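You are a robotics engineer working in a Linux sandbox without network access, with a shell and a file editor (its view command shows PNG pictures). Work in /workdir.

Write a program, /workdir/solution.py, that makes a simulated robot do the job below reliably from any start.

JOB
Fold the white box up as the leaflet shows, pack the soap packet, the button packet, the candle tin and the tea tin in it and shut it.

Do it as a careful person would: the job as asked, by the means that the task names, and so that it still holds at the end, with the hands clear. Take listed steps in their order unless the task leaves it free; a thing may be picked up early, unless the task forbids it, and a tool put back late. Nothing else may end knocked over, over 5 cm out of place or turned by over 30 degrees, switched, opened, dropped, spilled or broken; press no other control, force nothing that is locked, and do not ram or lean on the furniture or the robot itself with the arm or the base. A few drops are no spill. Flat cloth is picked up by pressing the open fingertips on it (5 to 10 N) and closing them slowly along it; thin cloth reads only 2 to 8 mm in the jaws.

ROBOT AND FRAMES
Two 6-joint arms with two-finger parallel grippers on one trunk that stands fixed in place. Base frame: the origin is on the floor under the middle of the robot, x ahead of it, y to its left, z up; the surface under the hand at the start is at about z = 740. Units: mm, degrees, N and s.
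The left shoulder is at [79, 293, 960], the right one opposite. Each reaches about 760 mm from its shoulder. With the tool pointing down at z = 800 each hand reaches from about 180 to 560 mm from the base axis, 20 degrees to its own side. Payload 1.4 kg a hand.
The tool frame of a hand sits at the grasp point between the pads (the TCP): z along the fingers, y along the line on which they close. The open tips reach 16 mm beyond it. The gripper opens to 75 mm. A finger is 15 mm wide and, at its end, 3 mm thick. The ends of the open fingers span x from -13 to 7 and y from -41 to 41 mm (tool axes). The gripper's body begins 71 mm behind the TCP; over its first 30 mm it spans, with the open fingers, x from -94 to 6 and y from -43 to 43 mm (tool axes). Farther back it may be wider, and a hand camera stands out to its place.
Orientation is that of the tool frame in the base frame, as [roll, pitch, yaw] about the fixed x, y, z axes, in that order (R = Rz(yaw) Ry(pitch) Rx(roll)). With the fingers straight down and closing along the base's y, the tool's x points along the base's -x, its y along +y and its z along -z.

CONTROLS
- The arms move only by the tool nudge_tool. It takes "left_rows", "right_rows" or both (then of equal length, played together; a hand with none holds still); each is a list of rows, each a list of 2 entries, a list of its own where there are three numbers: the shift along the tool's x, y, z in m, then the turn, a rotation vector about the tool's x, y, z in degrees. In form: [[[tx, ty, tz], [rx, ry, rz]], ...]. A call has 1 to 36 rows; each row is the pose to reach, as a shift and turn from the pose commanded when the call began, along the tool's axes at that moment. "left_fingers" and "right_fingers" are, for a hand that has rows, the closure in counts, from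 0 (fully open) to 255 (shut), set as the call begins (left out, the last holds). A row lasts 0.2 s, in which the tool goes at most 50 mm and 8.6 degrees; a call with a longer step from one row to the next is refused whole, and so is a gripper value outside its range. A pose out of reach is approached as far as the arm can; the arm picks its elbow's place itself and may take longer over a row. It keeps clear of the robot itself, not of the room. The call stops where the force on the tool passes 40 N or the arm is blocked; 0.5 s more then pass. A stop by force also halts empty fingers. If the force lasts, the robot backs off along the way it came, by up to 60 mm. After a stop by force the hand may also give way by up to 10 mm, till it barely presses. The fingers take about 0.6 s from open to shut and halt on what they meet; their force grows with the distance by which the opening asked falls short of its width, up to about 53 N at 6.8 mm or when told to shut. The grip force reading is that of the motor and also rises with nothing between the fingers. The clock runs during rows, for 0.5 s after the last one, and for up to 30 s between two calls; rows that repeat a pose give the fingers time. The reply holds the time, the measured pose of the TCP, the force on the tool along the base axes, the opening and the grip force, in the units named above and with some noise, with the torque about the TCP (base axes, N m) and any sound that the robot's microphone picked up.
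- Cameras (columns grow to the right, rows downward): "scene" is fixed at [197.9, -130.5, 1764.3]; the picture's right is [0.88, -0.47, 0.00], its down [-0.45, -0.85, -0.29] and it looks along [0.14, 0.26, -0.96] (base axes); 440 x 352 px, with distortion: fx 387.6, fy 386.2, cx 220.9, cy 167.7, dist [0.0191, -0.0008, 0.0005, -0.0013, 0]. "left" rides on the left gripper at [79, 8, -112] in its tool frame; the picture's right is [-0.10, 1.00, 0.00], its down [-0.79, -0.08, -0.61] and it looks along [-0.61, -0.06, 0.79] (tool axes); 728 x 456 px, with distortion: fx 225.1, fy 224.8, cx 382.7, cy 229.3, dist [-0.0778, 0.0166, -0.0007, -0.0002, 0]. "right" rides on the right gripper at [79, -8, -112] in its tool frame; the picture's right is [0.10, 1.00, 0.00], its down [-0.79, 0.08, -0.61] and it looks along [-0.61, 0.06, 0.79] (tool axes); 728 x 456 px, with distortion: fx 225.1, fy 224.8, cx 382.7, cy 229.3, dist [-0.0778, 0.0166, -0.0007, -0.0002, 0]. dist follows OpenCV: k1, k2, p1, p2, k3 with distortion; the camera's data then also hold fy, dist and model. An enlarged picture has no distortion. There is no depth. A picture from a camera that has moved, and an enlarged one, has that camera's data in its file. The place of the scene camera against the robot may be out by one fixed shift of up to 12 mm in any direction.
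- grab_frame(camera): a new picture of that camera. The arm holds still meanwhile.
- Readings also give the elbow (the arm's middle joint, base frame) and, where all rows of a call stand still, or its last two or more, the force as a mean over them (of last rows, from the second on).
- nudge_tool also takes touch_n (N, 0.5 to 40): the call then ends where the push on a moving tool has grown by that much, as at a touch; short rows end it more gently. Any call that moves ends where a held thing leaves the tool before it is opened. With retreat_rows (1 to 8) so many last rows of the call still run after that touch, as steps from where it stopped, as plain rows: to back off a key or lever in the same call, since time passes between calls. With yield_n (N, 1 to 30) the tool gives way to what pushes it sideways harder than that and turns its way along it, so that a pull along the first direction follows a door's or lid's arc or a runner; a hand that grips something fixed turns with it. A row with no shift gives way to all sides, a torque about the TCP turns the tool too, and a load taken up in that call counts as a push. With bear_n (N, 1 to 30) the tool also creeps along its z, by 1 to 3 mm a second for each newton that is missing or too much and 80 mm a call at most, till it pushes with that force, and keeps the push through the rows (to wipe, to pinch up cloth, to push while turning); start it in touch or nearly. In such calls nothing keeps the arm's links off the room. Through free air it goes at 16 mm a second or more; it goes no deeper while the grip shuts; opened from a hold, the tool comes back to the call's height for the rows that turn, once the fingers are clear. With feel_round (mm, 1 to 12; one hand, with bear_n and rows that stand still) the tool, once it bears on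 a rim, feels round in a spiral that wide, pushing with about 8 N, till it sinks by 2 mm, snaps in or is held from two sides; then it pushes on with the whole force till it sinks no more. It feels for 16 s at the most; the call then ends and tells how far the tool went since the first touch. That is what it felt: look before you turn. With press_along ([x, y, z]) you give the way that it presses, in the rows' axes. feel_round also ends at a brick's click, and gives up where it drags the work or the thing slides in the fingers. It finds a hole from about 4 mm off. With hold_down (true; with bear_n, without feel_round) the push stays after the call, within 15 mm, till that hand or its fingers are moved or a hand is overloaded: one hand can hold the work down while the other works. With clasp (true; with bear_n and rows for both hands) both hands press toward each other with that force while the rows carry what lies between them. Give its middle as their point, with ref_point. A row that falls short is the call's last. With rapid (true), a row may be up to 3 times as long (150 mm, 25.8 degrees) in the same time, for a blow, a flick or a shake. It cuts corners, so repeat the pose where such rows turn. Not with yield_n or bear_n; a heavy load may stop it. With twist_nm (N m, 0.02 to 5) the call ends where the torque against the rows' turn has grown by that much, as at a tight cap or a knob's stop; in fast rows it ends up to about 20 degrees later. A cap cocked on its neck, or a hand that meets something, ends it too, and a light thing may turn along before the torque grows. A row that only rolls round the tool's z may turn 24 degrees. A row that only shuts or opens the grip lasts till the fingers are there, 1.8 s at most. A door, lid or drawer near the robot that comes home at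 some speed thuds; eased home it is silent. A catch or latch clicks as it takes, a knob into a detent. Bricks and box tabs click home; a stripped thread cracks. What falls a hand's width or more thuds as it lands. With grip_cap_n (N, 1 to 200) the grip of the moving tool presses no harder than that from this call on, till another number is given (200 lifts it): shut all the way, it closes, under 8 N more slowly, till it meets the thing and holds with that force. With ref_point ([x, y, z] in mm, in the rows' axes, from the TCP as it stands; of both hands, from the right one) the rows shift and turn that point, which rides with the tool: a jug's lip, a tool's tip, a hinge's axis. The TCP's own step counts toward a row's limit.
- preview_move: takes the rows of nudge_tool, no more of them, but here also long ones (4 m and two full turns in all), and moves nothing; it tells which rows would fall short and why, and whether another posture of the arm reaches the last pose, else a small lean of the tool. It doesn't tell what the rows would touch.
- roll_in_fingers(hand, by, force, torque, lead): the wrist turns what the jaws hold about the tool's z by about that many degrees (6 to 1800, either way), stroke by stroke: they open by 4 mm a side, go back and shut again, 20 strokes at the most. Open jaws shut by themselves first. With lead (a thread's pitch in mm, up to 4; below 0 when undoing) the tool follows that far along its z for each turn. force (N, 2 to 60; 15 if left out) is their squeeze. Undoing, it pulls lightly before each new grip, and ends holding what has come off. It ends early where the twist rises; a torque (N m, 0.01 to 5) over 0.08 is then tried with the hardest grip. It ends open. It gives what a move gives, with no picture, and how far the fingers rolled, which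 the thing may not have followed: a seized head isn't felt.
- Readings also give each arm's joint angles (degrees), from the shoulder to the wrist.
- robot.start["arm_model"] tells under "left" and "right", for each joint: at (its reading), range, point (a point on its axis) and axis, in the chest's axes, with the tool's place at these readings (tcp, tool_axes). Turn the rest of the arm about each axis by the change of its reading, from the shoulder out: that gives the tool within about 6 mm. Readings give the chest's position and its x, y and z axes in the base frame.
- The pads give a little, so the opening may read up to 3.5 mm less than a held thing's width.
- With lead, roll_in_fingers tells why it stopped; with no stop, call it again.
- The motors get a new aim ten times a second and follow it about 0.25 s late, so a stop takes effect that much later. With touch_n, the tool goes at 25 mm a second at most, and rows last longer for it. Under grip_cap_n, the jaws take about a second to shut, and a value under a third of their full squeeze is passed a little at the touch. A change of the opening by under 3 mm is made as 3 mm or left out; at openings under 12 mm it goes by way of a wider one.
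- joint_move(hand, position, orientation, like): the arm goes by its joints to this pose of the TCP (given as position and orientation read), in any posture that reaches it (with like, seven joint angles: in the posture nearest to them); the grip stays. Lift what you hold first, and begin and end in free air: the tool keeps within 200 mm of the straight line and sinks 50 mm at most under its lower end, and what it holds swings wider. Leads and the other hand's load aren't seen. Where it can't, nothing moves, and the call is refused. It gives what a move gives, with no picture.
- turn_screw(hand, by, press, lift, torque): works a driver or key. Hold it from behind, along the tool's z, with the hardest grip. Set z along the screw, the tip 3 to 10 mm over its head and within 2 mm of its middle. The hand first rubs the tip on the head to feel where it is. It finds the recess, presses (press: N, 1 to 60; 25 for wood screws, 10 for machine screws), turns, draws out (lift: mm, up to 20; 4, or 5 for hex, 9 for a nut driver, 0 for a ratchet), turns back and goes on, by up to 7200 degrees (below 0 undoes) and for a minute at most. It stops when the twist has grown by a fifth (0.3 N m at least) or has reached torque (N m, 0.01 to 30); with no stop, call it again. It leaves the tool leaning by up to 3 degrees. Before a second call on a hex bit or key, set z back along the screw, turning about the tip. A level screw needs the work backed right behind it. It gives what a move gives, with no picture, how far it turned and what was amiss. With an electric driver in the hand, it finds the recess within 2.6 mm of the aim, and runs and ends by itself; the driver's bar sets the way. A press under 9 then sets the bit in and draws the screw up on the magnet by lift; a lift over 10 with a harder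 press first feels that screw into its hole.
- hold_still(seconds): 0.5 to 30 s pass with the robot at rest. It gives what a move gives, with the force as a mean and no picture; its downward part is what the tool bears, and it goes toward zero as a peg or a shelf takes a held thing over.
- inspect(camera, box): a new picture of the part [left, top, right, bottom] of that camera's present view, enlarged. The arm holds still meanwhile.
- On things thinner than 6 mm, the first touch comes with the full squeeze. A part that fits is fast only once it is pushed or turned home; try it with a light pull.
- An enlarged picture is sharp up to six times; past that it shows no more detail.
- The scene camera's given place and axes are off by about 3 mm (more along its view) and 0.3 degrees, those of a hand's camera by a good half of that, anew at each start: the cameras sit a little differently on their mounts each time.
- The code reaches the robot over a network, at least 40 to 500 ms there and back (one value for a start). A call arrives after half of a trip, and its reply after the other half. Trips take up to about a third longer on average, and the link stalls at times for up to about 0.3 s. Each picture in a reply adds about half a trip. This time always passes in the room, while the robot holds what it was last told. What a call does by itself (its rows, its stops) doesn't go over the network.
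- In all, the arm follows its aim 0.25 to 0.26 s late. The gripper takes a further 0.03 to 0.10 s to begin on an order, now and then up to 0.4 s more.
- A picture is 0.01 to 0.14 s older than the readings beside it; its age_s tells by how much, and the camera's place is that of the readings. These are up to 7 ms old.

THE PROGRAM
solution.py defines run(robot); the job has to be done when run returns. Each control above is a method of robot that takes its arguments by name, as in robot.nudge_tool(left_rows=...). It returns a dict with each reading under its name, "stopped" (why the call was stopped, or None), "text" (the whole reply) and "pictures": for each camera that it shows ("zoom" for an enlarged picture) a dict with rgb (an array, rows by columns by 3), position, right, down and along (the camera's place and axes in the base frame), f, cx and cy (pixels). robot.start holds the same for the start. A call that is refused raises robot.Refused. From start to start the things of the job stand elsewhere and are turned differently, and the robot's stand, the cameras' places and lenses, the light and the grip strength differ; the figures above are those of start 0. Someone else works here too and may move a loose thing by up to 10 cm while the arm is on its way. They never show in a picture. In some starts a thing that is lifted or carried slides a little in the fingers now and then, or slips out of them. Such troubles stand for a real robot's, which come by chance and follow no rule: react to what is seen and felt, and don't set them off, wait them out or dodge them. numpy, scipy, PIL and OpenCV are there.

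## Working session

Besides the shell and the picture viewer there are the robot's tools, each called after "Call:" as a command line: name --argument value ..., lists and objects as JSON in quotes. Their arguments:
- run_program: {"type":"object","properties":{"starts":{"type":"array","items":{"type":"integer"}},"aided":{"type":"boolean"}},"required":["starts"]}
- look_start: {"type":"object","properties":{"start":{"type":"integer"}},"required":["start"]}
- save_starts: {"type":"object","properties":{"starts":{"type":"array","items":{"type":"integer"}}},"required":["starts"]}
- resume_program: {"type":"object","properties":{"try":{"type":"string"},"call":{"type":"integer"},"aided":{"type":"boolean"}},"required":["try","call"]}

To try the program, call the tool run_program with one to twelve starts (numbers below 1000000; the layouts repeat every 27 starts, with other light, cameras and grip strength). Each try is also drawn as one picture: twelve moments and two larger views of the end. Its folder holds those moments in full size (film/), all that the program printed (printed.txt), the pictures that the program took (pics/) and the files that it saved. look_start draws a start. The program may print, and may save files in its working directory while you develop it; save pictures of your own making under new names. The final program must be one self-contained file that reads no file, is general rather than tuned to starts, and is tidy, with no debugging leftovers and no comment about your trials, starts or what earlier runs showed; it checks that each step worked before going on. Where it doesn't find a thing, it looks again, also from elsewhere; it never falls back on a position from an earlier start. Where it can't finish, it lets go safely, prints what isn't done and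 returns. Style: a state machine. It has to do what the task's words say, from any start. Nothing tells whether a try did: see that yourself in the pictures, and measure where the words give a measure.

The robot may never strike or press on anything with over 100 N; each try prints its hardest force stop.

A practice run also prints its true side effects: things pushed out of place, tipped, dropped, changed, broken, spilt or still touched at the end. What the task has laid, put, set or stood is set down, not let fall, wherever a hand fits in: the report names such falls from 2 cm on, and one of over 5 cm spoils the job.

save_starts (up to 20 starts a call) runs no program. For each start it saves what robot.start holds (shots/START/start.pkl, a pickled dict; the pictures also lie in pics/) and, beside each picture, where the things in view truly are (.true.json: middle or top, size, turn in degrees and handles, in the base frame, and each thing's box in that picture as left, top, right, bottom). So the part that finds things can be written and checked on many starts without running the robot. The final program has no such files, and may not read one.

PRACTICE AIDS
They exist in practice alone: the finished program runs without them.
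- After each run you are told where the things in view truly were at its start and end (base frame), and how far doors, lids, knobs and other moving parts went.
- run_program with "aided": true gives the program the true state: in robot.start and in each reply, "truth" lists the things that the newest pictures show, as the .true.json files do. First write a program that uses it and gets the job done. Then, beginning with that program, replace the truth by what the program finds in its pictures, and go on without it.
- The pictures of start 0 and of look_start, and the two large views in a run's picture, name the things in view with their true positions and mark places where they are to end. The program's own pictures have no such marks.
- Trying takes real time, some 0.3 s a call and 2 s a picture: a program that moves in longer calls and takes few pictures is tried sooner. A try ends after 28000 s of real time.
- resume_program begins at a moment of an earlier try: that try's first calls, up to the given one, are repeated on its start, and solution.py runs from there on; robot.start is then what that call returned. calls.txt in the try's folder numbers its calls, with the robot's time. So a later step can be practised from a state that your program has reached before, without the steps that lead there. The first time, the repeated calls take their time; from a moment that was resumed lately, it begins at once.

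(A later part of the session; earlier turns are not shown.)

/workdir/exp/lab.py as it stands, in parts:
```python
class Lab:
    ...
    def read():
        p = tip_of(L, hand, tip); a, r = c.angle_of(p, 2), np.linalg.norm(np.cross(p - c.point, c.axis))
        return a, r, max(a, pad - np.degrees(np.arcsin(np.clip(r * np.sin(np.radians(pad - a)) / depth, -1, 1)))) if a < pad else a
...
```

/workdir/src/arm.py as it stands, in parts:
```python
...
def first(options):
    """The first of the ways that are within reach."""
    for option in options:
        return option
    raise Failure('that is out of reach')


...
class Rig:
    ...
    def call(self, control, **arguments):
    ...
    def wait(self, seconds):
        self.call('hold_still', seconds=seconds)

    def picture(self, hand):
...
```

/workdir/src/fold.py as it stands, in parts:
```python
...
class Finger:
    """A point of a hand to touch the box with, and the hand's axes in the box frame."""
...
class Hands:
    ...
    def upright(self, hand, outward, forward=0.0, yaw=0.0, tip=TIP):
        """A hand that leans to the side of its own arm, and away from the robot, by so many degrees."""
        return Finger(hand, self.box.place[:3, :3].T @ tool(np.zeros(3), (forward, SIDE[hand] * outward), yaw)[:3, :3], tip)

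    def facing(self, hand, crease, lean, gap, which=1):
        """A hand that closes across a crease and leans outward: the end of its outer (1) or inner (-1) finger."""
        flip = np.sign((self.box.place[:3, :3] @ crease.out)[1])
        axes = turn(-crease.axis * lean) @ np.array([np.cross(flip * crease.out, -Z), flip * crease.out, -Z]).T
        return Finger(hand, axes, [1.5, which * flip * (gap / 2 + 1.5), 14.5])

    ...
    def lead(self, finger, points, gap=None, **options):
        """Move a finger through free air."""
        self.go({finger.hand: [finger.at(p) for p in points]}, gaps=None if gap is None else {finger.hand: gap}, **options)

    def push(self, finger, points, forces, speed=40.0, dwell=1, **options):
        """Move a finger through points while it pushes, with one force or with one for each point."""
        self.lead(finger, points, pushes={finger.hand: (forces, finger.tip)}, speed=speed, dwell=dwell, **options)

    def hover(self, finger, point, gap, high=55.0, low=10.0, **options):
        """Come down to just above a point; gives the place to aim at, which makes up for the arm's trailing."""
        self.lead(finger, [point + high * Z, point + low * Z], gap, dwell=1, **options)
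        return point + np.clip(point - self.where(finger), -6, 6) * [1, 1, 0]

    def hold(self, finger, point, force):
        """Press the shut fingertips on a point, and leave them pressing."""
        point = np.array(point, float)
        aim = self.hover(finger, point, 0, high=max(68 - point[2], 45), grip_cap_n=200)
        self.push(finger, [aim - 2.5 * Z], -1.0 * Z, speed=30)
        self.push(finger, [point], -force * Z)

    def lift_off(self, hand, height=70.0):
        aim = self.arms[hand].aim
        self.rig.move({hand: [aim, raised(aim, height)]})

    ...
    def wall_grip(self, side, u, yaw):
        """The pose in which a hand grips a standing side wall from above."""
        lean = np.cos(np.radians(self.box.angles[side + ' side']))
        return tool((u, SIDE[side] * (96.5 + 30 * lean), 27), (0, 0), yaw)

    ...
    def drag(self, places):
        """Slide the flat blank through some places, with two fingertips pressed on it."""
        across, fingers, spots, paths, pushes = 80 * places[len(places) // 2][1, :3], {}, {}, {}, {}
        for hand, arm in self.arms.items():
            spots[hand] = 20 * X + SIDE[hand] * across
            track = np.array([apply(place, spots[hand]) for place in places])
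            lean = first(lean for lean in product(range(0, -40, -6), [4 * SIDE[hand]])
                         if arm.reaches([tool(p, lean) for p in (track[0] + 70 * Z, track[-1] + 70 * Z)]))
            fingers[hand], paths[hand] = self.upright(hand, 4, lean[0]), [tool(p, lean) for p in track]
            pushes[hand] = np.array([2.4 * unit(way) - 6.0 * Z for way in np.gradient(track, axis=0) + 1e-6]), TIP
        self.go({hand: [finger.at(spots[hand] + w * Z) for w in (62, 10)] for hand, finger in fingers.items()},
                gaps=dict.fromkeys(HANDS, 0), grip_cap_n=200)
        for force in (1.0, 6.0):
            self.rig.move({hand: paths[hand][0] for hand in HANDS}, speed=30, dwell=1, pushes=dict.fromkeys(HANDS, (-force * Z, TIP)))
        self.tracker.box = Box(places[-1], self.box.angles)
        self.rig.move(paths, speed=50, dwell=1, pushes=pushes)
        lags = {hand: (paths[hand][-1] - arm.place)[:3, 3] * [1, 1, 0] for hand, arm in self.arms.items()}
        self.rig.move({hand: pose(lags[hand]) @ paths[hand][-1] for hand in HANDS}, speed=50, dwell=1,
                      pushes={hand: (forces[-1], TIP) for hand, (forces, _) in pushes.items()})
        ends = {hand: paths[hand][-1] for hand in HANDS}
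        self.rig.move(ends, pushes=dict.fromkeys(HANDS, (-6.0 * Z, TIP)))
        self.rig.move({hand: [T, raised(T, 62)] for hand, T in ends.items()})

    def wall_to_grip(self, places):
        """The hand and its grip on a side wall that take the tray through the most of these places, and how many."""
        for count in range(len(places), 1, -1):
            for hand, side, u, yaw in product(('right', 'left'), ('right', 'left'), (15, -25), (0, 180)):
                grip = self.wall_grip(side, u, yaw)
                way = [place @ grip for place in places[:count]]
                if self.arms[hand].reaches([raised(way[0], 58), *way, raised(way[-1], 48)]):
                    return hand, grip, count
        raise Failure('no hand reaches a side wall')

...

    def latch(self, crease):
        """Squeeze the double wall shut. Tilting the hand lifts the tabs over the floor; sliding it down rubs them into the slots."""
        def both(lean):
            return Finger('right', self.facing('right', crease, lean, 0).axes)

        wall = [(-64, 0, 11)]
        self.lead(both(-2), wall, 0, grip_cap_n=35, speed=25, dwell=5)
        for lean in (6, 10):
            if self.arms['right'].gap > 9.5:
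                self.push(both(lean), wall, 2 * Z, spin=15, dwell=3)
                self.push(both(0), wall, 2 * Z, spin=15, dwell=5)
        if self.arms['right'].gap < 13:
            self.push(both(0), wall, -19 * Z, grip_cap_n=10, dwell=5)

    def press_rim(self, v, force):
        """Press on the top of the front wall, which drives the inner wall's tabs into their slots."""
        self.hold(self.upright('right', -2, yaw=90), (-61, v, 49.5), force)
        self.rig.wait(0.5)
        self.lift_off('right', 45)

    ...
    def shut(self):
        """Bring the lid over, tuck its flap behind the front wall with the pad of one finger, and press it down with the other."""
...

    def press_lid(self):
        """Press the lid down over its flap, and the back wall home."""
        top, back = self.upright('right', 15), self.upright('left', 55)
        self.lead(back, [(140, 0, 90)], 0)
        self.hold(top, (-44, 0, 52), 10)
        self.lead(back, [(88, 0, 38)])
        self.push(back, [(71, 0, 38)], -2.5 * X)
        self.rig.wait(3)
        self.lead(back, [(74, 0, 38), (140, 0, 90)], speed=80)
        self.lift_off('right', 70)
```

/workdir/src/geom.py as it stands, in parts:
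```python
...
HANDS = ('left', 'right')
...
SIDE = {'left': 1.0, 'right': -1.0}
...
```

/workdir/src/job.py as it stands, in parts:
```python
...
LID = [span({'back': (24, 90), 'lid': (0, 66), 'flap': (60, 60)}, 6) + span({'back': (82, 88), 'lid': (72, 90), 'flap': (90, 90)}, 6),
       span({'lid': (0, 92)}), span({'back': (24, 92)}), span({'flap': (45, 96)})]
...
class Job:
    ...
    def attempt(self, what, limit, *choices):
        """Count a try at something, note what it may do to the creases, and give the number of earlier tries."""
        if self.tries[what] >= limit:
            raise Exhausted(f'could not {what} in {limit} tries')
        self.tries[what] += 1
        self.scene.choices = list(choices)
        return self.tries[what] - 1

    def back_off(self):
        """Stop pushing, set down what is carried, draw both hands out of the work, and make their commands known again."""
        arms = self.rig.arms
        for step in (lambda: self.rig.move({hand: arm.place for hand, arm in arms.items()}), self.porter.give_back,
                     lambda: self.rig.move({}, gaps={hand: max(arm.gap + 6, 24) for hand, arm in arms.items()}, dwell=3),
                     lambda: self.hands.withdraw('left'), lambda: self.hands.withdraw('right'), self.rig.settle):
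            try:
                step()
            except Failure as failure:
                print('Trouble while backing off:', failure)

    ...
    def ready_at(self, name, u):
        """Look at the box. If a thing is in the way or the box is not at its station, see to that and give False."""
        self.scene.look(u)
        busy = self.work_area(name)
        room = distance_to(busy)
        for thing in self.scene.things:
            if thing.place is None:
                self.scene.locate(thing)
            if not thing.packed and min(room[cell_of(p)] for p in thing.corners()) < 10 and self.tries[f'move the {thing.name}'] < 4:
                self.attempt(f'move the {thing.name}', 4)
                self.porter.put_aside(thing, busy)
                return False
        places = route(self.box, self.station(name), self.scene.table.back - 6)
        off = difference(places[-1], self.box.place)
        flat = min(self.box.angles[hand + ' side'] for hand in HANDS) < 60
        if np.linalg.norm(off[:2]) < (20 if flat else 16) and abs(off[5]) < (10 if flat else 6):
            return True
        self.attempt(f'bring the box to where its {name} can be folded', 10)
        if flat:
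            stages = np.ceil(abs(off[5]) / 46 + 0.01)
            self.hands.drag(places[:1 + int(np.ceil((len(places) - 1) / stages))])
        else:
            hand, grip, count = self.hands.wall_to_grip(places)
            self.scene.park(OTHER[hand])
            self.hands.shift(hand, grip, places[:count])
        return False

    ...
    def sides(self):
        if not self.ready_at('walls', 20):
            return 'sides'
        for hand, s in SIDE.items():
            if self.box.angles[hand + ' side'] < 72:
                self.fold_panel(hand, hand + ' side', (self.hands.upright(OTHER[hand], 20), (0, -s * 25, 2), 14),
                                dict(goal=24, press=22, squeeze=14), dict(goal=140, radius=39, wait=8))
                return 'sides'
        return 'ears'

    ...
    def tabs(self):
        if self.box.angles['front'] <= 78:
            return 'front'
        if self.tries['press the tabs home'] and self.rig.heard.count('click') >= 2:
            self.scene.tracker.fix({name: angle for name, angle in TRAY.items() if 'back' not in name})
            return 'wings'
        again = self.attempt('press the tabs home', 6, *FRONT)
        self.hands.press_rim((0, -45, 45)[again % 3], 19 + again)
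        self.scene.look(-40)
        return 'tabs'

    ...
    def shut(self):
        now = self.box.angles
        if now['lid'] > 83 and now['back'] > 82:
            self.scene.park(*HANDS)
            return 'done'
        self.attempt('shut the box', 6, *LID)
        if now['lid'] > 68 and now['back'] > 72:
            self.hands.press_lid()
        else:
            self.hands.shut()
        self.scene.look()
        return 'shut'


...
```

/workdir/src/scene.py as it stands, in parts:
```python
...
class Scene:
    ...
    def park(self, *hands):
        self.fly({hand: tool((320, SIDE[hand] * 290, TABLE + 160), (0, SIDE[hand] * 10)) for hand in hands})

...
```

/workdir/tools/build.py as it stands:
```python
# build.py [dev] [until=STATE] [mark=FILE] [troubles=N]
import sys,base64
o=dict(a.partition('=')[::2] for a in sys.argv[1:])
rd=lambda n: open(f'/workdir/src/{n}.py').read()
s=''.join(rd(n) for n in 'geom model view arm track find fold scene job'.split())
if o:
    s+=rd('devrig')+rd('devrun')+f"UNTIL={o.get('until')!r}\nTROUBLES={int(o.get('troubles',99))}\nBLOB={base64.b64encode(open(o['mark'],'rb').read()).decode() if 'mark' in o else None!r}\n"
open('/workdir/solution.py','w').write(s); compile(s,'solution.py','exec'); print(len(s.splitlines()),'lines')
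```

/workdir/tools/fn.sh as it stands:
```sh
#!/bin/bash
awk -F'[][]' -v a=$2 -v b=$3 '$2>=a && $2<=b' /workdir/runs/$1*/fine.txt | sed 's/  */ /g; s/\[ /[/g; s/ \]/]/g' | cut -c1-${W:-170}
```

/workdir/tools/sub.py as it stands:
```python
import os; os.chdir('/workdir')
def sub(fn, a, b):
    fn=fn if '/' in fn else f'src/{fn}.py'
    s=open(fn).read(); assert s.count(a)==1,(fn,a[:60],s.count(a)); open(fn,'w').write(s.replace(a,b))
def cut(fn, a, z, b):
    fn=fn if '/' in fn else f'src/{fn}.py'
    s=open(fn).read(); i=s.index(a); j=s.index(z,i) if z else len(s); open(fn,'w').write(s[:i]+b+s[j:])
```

```bash
cd /workdir; echo 39; tools/fn.sh 060_start39 535 573;  for s in 29 30; do echo "== $s"; awk '/FRONT/{f=1} /WINGS/{f=0} f' runs/060_start$s/log.txt | cut -c1-150; done; grep -h "^\[[0-9]*\] table" runs/060*/log.txt runs/05[1-8]*/log.txt | cut -c1-30,120-420
```

```text
39
[537] go (340, 4, 90) | r [-175.9 0.4 107.5] F [0.7 0. -1.] g45 
[539] go (340, 4, 90) | l [25.1 22.2 13.6] F [-0.8 0.2 -0.8] g0 
[541] go (340, 3, 90) | l [26.8 26.5 1.4] F [-1.7 0.1 -2.6] g0 
[543] go (340, 3, 90) | l [29.1 25.4 -1.3] F [-0.4 0.3 -15.4] g0 
[545] go (340, 3, 90) | r [-152. -2.5 62.9] F [0.8 0.1 -1.6] g45 
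[547] go (340, 3, 90) inner=5 rim=37 front=92 RFE=98 LFE=98 | r [-42.1 -0.3 76.5] F [1.9 0.4 -1.6] g45 
[549] go (340, 3, 90) rim=49 inner=8 RFE=103 LS=79 LFE=103 RS=79 | r [-36.1 -0.3 67.8] F [1.5 0.1 -3.9] g45 
[551] go (340, 3, 90) rim=56 inner=13 RFE=106 LS=81 LFE=106 RS=81 | r [-33.1 -0.2 61.] F [1.5 0.1 -7.6] g46 
[553] go (340, 3, 90) rim=61 inner=14 RFE=107 LS=82 LFE=107 RS=82 | r [-32.1 0.1 56.9] F [1.4 -0.2 -10.4] g46 
[555] go (340, 3, 90) rim=85 inner=13 front=90 RFE=105 LFE=105 LS=90 RS=90 | r [-33.8 -0.1 44.6] F [-1.3 -0.1 -8.9] g46 
[557] go (340, 3, 90) rim=91 front=88 RFE=101 LFE=101 LS=92 RS=92 | r [-35.8 0.1 39.8] F [-1.7 -0.2 -13.4] g46 
[559] go (340, 3, 90) rim=90 inner=18 LFE=100 | r [-35.3 -0.2 39.2] F [0.5 -0.5 -11.7] g35 
[561] go (340, 3, 90) rim=88 inner=22 RFE=100 LFE=100 | r [-34.5 -0.4 37.5] F [1.9 -0.4 -15.1] g35 
[563] go (340, 3, 90) inner=24 | r [-34.9 -0. 36.2] F [1.9 -0.4 -17.5] g34 
[565] go (340, 3, 90) rim=85 inner=34 RFE=98 LFE=98 | r [-35.2 0.6 32.6] F [1.6 -0.5 -19.9] g34 
[567] go (340, 3, 90) inner=36 rim=96 front=90 RFE=90 LFE=91 LS=90 RS=90 | r [-53.6 -0. 24.8] F [-1.1 -0.3 3.2] g34 
[569] go (340, 3, 90) inner=18 rim=52 front=59 RFE=86 LFE=87 LS=80 RS=78 | r [-56.9 0.7 35.8] F [-0.2 -0.2 2.1] g75 
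[571] go (340, 3, 90) front=53 | r [-79.7 1.6 96.5] F [-0.2 -0.2 1.6] g75 
[573] lift (340, 3, 90) | l [24.9 27.9 66.1] F [2.6 -0.1 2.9] g0 
== 29
[387] FRONT t 0
[391]     look 0.80 (337,13,4) err(-3,-7,-1) 
[405]   shift right  (345,6,90) RS=80
[405] FRONT t 407
[409]     look 0.88 (342,-1,89) err(-3,-7,-1) 
[429]     slip_under left  (338,11,91,z742 t1) front=2 LS=80
[449]     swing  93.5 (338,12,91) front=84 inner=7 RFE=88 RS=78 rim=8
[458]   raise_front   (338,12,91) front=52 inner=2 RFE=86 rim=30
[458] FRONT t 461
[462]     look 0.85 (335,4,90) err(-3,-8,-1) front=52/52 rim=32/30 inner=2/2 RFE=81/86
[504]   roll_inner_wall   (338,10,91) front=90 inner=99 LFE=90 LS=89 RFE=90 RS=89 rim=80
[504] FRONT t 502
[508]     look 0.76 (336,3,90) err(-2,-7,-1) front=89/90 rim=90/80 inner=90/99
[508] TABS t 0
[509]   press_rim  FAILED right hand would fall short: row 13, 14, 15, 16 (row 13: the arm would meet the other arm; short by 6.0 mm and 5.0 degrees; 
[509] FAILURE right hand would fall short: row 13, 14, 15, 16 (row 13: the arm would meet the other arm; short by 6.0 mm and 5.0 degrees; no clear pos
[515] TABS t 510
== 30
[430] FRONT t 0
[434]     look 0.90 (341,-2,0) err(-2,-1,0) 
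[448]   shift right  (339,4,90) RS=80
[448] FRONT t 472
[452]     look 0.86 (337,3,89) err(-2,-1,-1) 
[472]     slip_under left  (331,11,90) front=2
[492]     swing  94.1 (331,11,90) front=83 inner=6 LFE=88 RFE=88 rim=8
[501]   raise_front   (331,11,90) front=52 inner=2 LFE=85 RFE=84 rim=30
[501] FRONT t 528
[505]     look 0.85 (329,9,90) err(-2,-2,-0) front=52/52 rim=32/30 inner=2/2
[547]   roll_inner_wall   (331,9,89) front=90 inner=99 LFE=90 LS=89 RFE=90 RS=89 rim=80
[547] FRONT t 570
[551]     look 0.78 (330,8,89) err(-1,-1,0) front=89/90 rim=90/80 inner=90/99
[551] TABS t 0
[552]   press_rim  FAILED right hand would fall short: row 13, 14, 15, 16 (row 13: the arm would meet the other arm; short by 6.0 mm and 5.0 degrees; 
[552] FAILURE right hand would fall short: row 13, 14, 15, 16 (row 13: the arm would meet the other arm; short by 6.0 mm and 5.0 degrees; no clear pos
[558] TABS t 579
[28] table 167.0 675.0 box [45], [232.0, -318.0]] [(array([ 0.2,  1.2,  0. , -0.4,  1.2,  1.4]), array([19.6,  2. ,  0.3])), (array([-0.2,  0.9, -0.2,  0.7, -0.5,  0.5]), array([17. , -0.3, -3.3]))]
[28] table 167.0 670.0 box [31335.0, -129.0]] [(array([-0. ,  1.1, -0.2,  0.9, -1.7,  1.3]), array([24.6, -0.6, -3.7])), (array([ 0.4,  1.4, -0.6,  0.8,  4. , -2.1]), array([21.6,  2.7, -5. ]))]
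[28] table 222.0 690.0 box [40[454.0, -270.0]] [(array([ 0. ,  1. , -0.1, -1.4, -0.2, -0.9]), array([11.6, -3.6, -0.2])), (array([-0.1,  0.8, -0.1,  0.9,  1.1,  0.1]), array([18. , -0.2, -2.8]))]
[28] table 222.0 645.0 box [29 [252.0, -196.0]] [(array([ 0.2,  0.6,  0.2,  0.4,  1.2, -0.1]), array([17.2,  0.6, -3.2])), (array([ 0.2,  1. ,  0.4, -0.5,  0.9,  0.5]), array([20.4, -0.9, -0.3]))]
[28] table 212.0 725.0 box [403.0, -160.0]] [(array([ 1.2,  1.3, -0.3, -2.4,  2.5,  0.3]), array([ 5.3, -1.2,  0.6])), (array([-0.6,  1.5,  0.3,  5.2, -0.8,  1. ]), array([39. ,  5.8, -3.1]))]
[28] table 267.0 760.0 box [40 [417.0, -259.0]] [(array([0.2, 0.8, 0.4, 1.2, 1.2, 1.7]), array([23.5, -0.6, -2.4])), (array([ 0.7,  0.8, -0.4, -0.2,  2.4,  1. ]), array([5.5, 4.9, 0.2]))]
[28] table 167.0 670.0 box [37482.0, -265.0]] [(array([ 0.3,  1. , -0.3,  0.7,  1.2, -0.2]), array([16.6, -3.5, -2.9])), (array([ 0.4,  0.8,  0.5,  0. ,  2. , -0.6]), array([18.1,  1.3,  0. ]))]
```

```bash
cd /workdir; echo 29; tools/fn.sh 060_start29 449 456;  tools/fn.sh 060_start29 484 500; echo 30; tools/fn.sh 060_start30 529 543; echo 39; tools/fn.sh 060_start39 585 609; grep -h "fold .* side" runs/060*/log.txt | cut -c1-100
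```

```text
29
[449] go (338, 12, 91) front=84 RFE=88 LFE=88 | r [-67.1 1.3 91.4] F [1.7 0.1 -0.8] g30 
[451] go (338, 12, 91) inner=10 rim=13 front=94 LFE=111 RFE=109 | r [-48.1 3. 81.6] F [3.6 -0.2 -2.1] g30 
[453] go (338, 12, 91) inner=13 rim=58 RFE=116 LFE=116 | r [-29.3 2.8 58.6] F [2.9 -0.4 -8.8] g30 
[456] go (338, 12, 91) inner=2 rim=30 LFE=87 front=52 RFE=86 | r [-122.1 2.8 115.5] F [0.5 -0.6 0.3] g30 
[484] go (338, 11, 91) front=88 rim=97 inner=48 RFE=90 LFE=90 LS=90 RS=90 | r [-46.2 0.4 21.2] F [-2.3 0.5 -7.] g46 
[486] go (338, 10, 91) inner=45 rim=96 | r [-40.3 0.4 20.3] F [-1.1 -0. -3.3] g35 
[488] go (338, 10, 91) inner=49 | r [-37.6 0.8 13.6] F [-0.5 -0.2 -4.2] g34 
[490] go (338, 11, 91) inner=109 front=90 rim=69 LS=89 RS=89 | r [-66. 1.2 12.8] F [-0.2 -0.3 -0.8] g10 
[492] go (338, 10, 91) rim=70 | r [-67. 0.6 13.3] F [2. 0.3 0.3] g9 
[494] go (338, 10, 91) inner=107 rim=73 | r [-66.9 0.9 12.9] F [0.1 0. 1.2] g9 
[496] go (338, 10, 91) inner=100 rim=81 | r [-68.3 1.3 1.4] F [-0.1 0.1 -14.9] g9 click, click
[498] go (338, 10, 91) | r [-67.3 -0. 2.8] F [0.3 -0.2 -0.4] g9 
[500] go (338, 10, 91) front=90 inner=99 | r [-67.9 -0.7 9.6] F [-0. 0.2 0.9] g75 
30
[529] go (331, 9, 90) inner=42 rim=96 | r [-39.3 1.4 21.1] F [-1.6 0.2 -2.9] g35 
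[531] go (331, 9, 90) inner=47 | r [-37.8 0.9 14.7] F [-0.1 -0.2 -4.6] g34 
[533] go (331, 10, 90) inner=101 front=90 rim=70 LS=89 RS=89 | r [-64.5 1.1 13.2] F [-0.3 -0.4 -1.] g14 
[535] go (331, 9, 89) inner=112 rim=68 | r [-67.8 0.8 13.8] F [2.1 0.4 -0.1] g9 
[537] go (331, 9, 89) inner=108 rim=73 | r [-67.7 0.9 13.4] F [0.6 0.1 0.8] g8 
[539] go (331, 9, 89) inner=100 rim=80 | r [-68.8 1.7 8.8] F [0.2 0.2 -18.] g9 click, click
[541] go (331, 9, 89) front=90 | r [-68.1 0.7 11.2] F [0.1 -0.1 -0.7] g9 
[543] go (331, 9, 89) inner=99 | r [-69.3 1.7 15.9] F [-0.3 -0.1 1.5] g75 
39
[585] go (340, 1, 90) | l [28.2 24.8 -1.1] F [-0.2 0.2 -15.3] g0 
[587] go (340, 1, 90) | r [-125. -1.7 73.5] F [1.1 0.2 -2.] g46 
[589] go (340, 1, 90) inner=19 rim=61 front=79 RFE=93 LFE=90 | r [-34.1 1.3 68.3] F [1.6 0.2 -1.8] g46 
[591] go (340, 1, 90) inner=20 front=82 RFE=98 LFE=95 | r [-30.4 1.1 64.] F [2.8 -0.4 -7.2] g46 
[593] go (340, 1, 90) inner=22 front=83 RFE=100 LFE=96 RS=80 | r [-28.9 1.4 61.5] F [3. -0.3 -10.5] g46 
[595] go (340, 1, 90) LS=81 | r [-28.8 1.6 60.5] F [2.6 -0.3 -12.5] g46 
[597] go (340, 1, 90) inner=26 rim=68 front=75 RFE=93 LFE=89 LS=83 RS=82 | r [-34.8 1.7 57.] F [2.8 0.1 -14.6] g46 
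[599] go (340, 1, 90) inner=29 rim=76 front=66 RFE=86 LFE=86 LS=86 RS=86 | r [-42.3 2.3 52.9] F [1.9 0.3 -15.8] g46 
[601] go (340, 1, 90) rim=77 front=64 | r [-44.8 2.3 52.1] F [2.7 -0.1 -17.2] g46 
[603] go (340, 1, 90) inner=32 rim=79 front=63 LS=88 RS=88 | r [-46.8 2.4 48.5] F [-0.3 0.1 -17.1] g46 
[605] go (340, 1, 90) inner=30 RFE=87 LFE=87 | r [-68.9 1.8 46.] F [0.5 -0.3 -1.8] g46 
[607] go (340, 1, 90) inner=18 rim=52 front=53 RFE=86 LS=80 RS=78 | r [-70.6 2. 48.2] F [-0.5 -0.5 1.4] g75 
[609] go (340, 1, 90) | r [-79.5 3.6 97.5] F [-0.3 -0.3 1.3] g75 
[376]   fold left left side  (344,0,-7) LBE=-1 LFE=-1 LS=81
[447]   fold right right side  (344,-1,-7) RS=81
[210]   fold left left side  (340,21,5) LS=79
[281]   fold right right side  (340,20,5) RS=80
[212]   fold left left side  (346,-3,7) LS=79
[281]   fold right right side  (346,-4,7) RS=80
[245]   fold left left side  (335,5,-9) LS=80
[314]   fold right right side  (335,4,-9) RS=81
[265]   fold left left side  (357,9,4) LS=80
[334]   fold right right side  (357,7,4) RS=78
[150]   fold left left side  (365,10,-9) LBE=-1 LFE=-1 LS=81
[217]   fold right right side  (365,9,-8) RS=79
```

```bash
cd /workdir; echo 29; tail -12 runs/060_start29/fine.txt | cut -c1-150; tail -3 runs/060_start29/log.txt | cut -c1-150; echo 30; tail -9 runs/060_start30/fine.txt | cut -c1-150; tail -2 runs/060_start30/log.txt| cut -c1-150; echo 28; tools/fn.sh 060_start28 131 145;  tools/fn.sh 060_start28 167 181; echo 39; tools/fn.sh 060_start39 444 452
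```

```text
29
[1064] go (328, -50, 90) flap=74 lid=61 | r [-67.9 -39.7  86.2] F [ 0.9 -0.  -2.4] g75 | l [ 72.7 -41.4  38.7] F [-1.2 -0.  -0.8] g0 
[1066] go (328, -50, 90) flap=84 lid=63 | r [-64.1 -39.7  76.4] F [ 1.7 -0.1 -2.7] g75 | l [ 72.  -41.4  37.1] F [-1.1  0.  -0.2] g0 
[1068] go (328, -50, 90) flap=92 | r [-60.4 -39.8  71.3] F [ 2.4 -0.  -2.5] g75 | l [ 71.6 -41.3  37.2] F [-1.7 -0.1 -0.1] g0 
[1070] go (328, -50, 90) flap=100 | r [-55.7 -39.7  70.3] F [ 2.8  0.1 -2.1] g75 | l [ 71.6 -41.3  36.7] F [-2.3 -0.   0.1] g0 
[1072] go (328, -50, 90) lid=65 | r [-55.5 -39.6  67.1] F [ 2.9 -0.1 -2.3] g75 | l [ 71.7 -41.2  36.8] F [-2.4 -0.1  0. ] g0 
[1074] go (328, -50, 90) flap=102 lid=69 | r [-55.6 -39.7  58.9] F [ 3.  -0.2 -2.8] g75 | l [ 71.9 -41.1  36.7] F [-2.6 -0.1  0. ] g0 
[1076] go (328, -50, 90) lid=70 | r [ 18.1 -38.5  68.3] F [ 3.8  0.1 -4.5] g75 | l [ 72.  -41.   36.5] F [-2.8 -0.1  0.1] g0 
[1078] go (328, -50, 90) back=90 lid=80 flap=97 | r [ 18.2 -39.1  58.8] F [ 3.4 -0.1 -6.1] g75 | l [ 72.4 -40.9  36.4] F [-3.1 -0.1  0. ] g0 
[1080] go (328, -50, 90) back=87 lid=85 flap=92 | r [ 18.7 -39.6  55.6] F [ 0.5 -0.2 -6.8] g75 | l [ 73.4 -38.8  35.2] F [-2.1 -0.2 -0. ] g0 
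[1082] go (328, -50, 90) lid=86 flap=92 | r [ 17.6 -39.6  54.2] F [-1.1 -0.2 -7.4] g75 | l [ 74.4 -39.6  34.8] F [-1.4 -0.1 -0.3] g0 
[1084] go (328, -51, 90) RBE=90 | r [-22.3 -39.2  56.3] F [-1.1 -0.3  0.2] g75 | l [ 73.5 -38.7  35.1] F [-1.  -0.2 -0.1] g0 
[1086] go (328, -51, 90) | r [-27.4 -35.3 124.8] F [-0.6 -0.6  1.2] g75 | l [132.7 -38.   73.3] F [ 0.1 -0.3  0.5] g0 
[1086]   shut   (328,-51,90) back=87 flap=91 lid=87 RBE=89
[1090]     look 0.71 (325,-58,89) err(-3,-7,-1) rim=91/80 inner=90/99 back=88/87 lid=86/87 flap=66/91 LBE=93/89
[1090] SHUT t 0
30
[1051] go (322, -53, 90) flap=99 | l [ 72.4 -39.8  37.2] F [-2.4  0.1 -0.2] g0 | r [-55.1 -40.1  70.2] F [ 2.7  0.1 -1.4] g75 
[1053] go (322, -53, 90) | l [ 72.4 -39.8  37.2] F [-2.4  0.1 -0.2] g0 | r [-54.9 -40.1  68.8] F [ 3.  -0.  -2.5] g75 
[1055] go (322, -53, 90) flap=102 lid=68 | l [ 72.1 -40.2  37.6] F [-2.8 -0.  -0.2] g0 | r [-54.8 -39.9  58.6] F [ 3.  -0.1 -2.8] g75 
[1057] go (322, -53, 90) lid=70 | l [ 72.2 -40.2  37.2] F [-3.1 -0.1 -0.1] g0 | r [ 19.3 -39.3  67.4] F [ 3.7  0.1 -3.8] g75 
[1059] go (322, -53, 90) back=89 lid=75 flap=99 | l [ 72.3 -40.2  37.3] F [-3.4 -0.1 -0.1] g0 | r [ 19.9 -39.9  62.3] F [ 3.4  0.  -6.4] g75 
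[1061] go (322, -53, 90) lid=82 flap=95 | l [ 71.9 -40.1  36.3] F [-1.3  0.1  0.2] g0 | r [ 18.2 -40.5  56.5] F [ 0.7 -0.1 -7.5] g75 
[1063] go (321, -56, 89) back=90 lid=92 flap=88 | l [ 72.  -39.9  35.9] F [-0.   0.1  0.2] g0 | r [ 11.7 -40.   46. ] F [-0.8  0.  -5.3] g75 
[1065] go (321, -56, 89) back=90 lid=93 flap=86 | l [ 71.9 -39.9  36. ] F [0.1 0.2 0.2] g0 | r [-27.8 -38.1  51.7] F [-0.3 -0.4  2. ] g75 
[1067] go (321, -56, 89) | l [130.6 -37.6  73. ] F [1.9 0.1 1.3] g0 | r [-30.1 -37.1 124. ] F [-0.4 -0.3  1.6] g75 
[1071]     look 0.80 (320,-58,89) err(-1,-2,0) rim=90/81 inner=90/99 back=88/90 lid=95/93 flap=71/86
[1071] SHUT t 0
28
[133] go (459, -25, 230) | r [95.7 24.8 13.6] F [0.3 0. -1.1] g0 | l [-57.2 -24.7 15.7] F [-0. -0. -1.5] g0 
[135] drag (459, -25, 230) | r [97.1 25.1 1.7] F [0.4 0.1 -1.4] g0 | l [-57.6 -25.9 4.7] F [0.1 0.2 -2.3] g0 
[137] drag (459, -25, 230) | r [96.8 24.5 1.1] F [0. 0.1 -6.3] g0 | l [-57.7 -26.2 3.5] F [0.2 0.4 -7.1] g0 
[139] drag (439, 2, 247) | r [98.3 14.2 1.6] F [-2.2 2.2 -6.8] g0 | l [-53.2 -3.4 3.3] F [0.1 -4.3 -6.] g0 
[141] drag (434, 7, 252) | r [93.3 20.3 1.2] F [-1.7 2.7 -6.7] g0 | l [-55.3 -20. 4.2] F [0.2 -4.6 -6.2] g0 
[143] drag (434, 8, 252) | r [93.2 20.1 1.2] F [0.3 0.8 -6.7] g0 | l [-55.4 -17.3 3.1] F [0.9 -0.9 -7.] g0 
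[145] drag (434, 8, 252) | r [94.3 24.1 57.2] F [0.6 0.2 1.5] g0 | l [-57.2 -25.5 58.5] F [-0. -0.2 1.4] g0 
[169] go (417, 22, 267) | r [95.5 -24.9 14.5] F [0.1 0.1 -1.7] g0 | l [-56.3 27.8 16.5] F [0.2 -0. -2.] g0 
[171] drag (417, 22, 267) | r [97. -25.5 2.] F [-0.1 -0. -1.7] g0 | l [-57.1 25.5 4.] F [0.1 0.1 -2.3] g0 
[173] drag (417, 22, 267) | r [97.6 -25.6 0.9] F [-0.2 -0.1 -6.3] g0 | l [-57.6 25.6 2.8] F [0.2 0. -6.9] g0 
[175] drag (407, 26, -85) | r [91.7 -35.7 1.3] F [0.7 3.2 -6.7] g0 | l [-40.7 43.5 3.6] F [-1.9 -4.1 -6.6] g0 
[177] drag (407, 28, -84) | r [92.7 -30.6 1.1] F [1.1 3.5 -6.6] g0 | l [-53.9 21. 3.1] F [-2.2 -3.1 -6.5] g0 
[179] drag (407, 28, -84) | r [93.3 -31.7 1.1] F [0.5 0.7 -6.7] g0 | l [-52.2 23.4 2.9] F [-0.2 0. -7.] g0 
[181] drag (407, 28, -84) | r [92.5 -27.5 57.8] F [0.9 -0.2 1.7] g0 | l [-55.5 23.5 60.2] F [0.1 0.6 0.4] g0 
39
[448] go (357, 7, 4) | r [-23.4 -103.1 70.3] F [-0.2 -0.2 -1.1] g40 
[450] go (357, 7, 4) | r [-23.8 -103.9 29.3] F [-0.1 -0.1 -1.2] g40 
[452] grip (357, 7, 4) | r [-24.9 -104.8 28.1] F [-0.1 -0. -0.5] g10 
```

```bash
cd /workdir; cat > /tmp/p.py <<'EOF'
exec(open('tools/sub.py').read())
sub('arm', """        self.call('hold_still', seconds=seconds)
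""", """        parts = int(np.ceil(seconds / 30))
        for _ in range(parts):
            self.call('hold_still', seconds=float(seconds / parts))
""")
sub('fold', '''    def hold(self, finger, point, force):
        """Press the shut fingertips on a point, and leave them pressing."""
        point = np.array(point, float)
        aim = self.hover(finger, point, 0,''', '''    def hold(self, finger, point, force, gap=0):
        """Press the fingertips on a point, and leave them pressing."""
        point = np.array(point, float)
        aim = self.hover(finger, point, gap,''')
sub('fold', "across, fingers, spots, paths, pushes = 80 *", "across, fingers, spots, paths, pushes = 120 *")
sub('fold', """            lean = first(lean for lean in product(range(0, -40, -6), [4 * SIDE[hand]])
""", """            lean = first(lean for lean in product(range(0, -40, -6), [0])
""")
sub('fold', "self.upright(hand, 4, lean[0])", "self.upright(hand, 0, lean[0])")
sub('fold', """            for hand, side, u, yaw in product(('right', 'left'), ('right', 'left'), (15, -25), (0, 180)):
                grip = self.wall_grip(side, u, yaw)
""", """            for hand, side, u, yaw in product(('right', 'left'), ('right', 'left'), (20, -15), (0, 180)):
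                grip = self.wall_grip(side, u + (15 if yaw else -15), yaw)
""")
cut('fold', "    def latch(self, crease):", "    def press_rim", '''    def latch(self, crease):
        """Squeeze the double wall shut. Tilting the hand lifts the tabs over the floor; sliding it down rubs them into the slots."""
        def both(lean):
            return Finger('right', self.facing('right', crease, lean, 0).axes)

        wall = [(-64, 0, 13)]
        for opening, lean, force in ((34, 6, 19), (15, 9, 21), (15, 6, 24)):
            self.lead(both(-2), wall, opening, speed=25, dwell=2)
            self.lead(both(-2), wall, 0, grip_cap_n=35, dwell=5)
            self.push(both(lean), wall, 2 * Z, spin=15, dwell=3)
            self.push(both(-4), wall, 2 * Z, spin=15, dwell=3)
            if self.arms['right'].gap < 13:
                self.push(both(0), wall, -force * Z, grip_cap_n=force / 2, dwell=5)
            if 'click' in self.rig.heard:
                return

''')
cut('fold', "    def press_lid(self):", None, '''    def press_lid(self):
        """Press the lid down with one finger till the other lands on the front wall, which leaves the lid flush."""
        self.hold(self.upright('right', 0), (-51.5, 0, 50), 13, gap=26)
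        self.rig.wait(3)
        self.lift_off('right', 70)
''')
sub('job', "max(arm.gap + 6, 24) for hand, arm in arms.items()}, dwell=3)", "75 for hand in HANDS}, grip_cap_n=200, dwell=4)")
sub('job', "gaps={hand: 75 for hand in HANDS}", "gaps=dict.fromkeys(HANDS, 75)")
sub('job', """        if np.linalg.norm(off[:2]) < (20 if flat else 16) and abs(off[5]) < (10 if flat else 6):
            return True
        self.attempt(f'bring the box to where its {name} can be folded', 10)
""", """        shift, spin = (18, 9) if flat else (26, 13) if name == 'walls' else (16, 6)
        if np.linalg.norm(off[:2]) < shift and abs(off[5]) < spin:
            return True
        self.attempt(f'bring the box to where its {name} can be folded', 16)
""")
sub('job', "dict(goal=140, radius=39, wait=8)", "dict(goal=140, radius=39, wait=45 - 15 * s)")
sub('job', """        self.hands.press_rim((0, -45, 45)""", """        self.scene.park('left')
        self.hands.press_rim((0, -45, 45)""")
sub('job', """        if now['lid'] > 83 and now['back'] > 82:
            self.scene.park(*HANDS)
            return 'done'
        self.attempt('shut the box', 6, *LID)
        if now['lid'] > 68 and now['back'] > 72:
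            self.hands.press_lid()
        else:
            self.hands.shut()
""", """        if self.tries['press the lid down'] and now['lid'] + now['back'] > 173:
            self.scene.park(*HANDS)
            return 'done'
        if now['lid'] > 68 and now['back'] > 72:
            self.attempt('press the lid down', 4, *LID)
            self.scene.park('left')
            self.hands.press_lid()
        else:
            self.attempt('shut the box', 5, *LID)
            self.hands.shut()
""")
EOF
python3 /tmp/p.py; python3 tools/dry.py 28:170 41:270 32:130 2>&1 | tail -12; python3 tools/build.py dev troubles=2 until=wings
```

```text
28:170 E0 82.0 771s 3 [3, 1, 1, 1]
     shut/shut hands 2
Traceback (most recent call last):
  File "/workdir/tools/dry.py", line 52, in <module>
    r=R(); r.start=st=pickle.load(open(f'shots/{s}/start.pkl','rb')); job=Job(r); sc=job.scene
                                  ~~~~^^^^^^^^^^^^^^^^^^^^^^^^^^^^^
FileNotFoundError: [Errno 2] No such file or directory: 'shots/41/start.pkl'
2025 lines
```

```bash
cd /workdir; python3 tools/dry.py 1:170 14:270 5:130 2>&1 | tail -12
```

```text
1:170 E0 167.0 772s 3 [3, 1, 1, 1]
     shut/shut hands 2
14:270 E0 257.0 741s 3 [1, 1, 1, 1]
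     pack/pack_one/put/fly left room 3
     shut/shut hands 1
5:130 E0 82.0 736s 3 [1, 1, 1, 1]
     shut/shut hands 2
```

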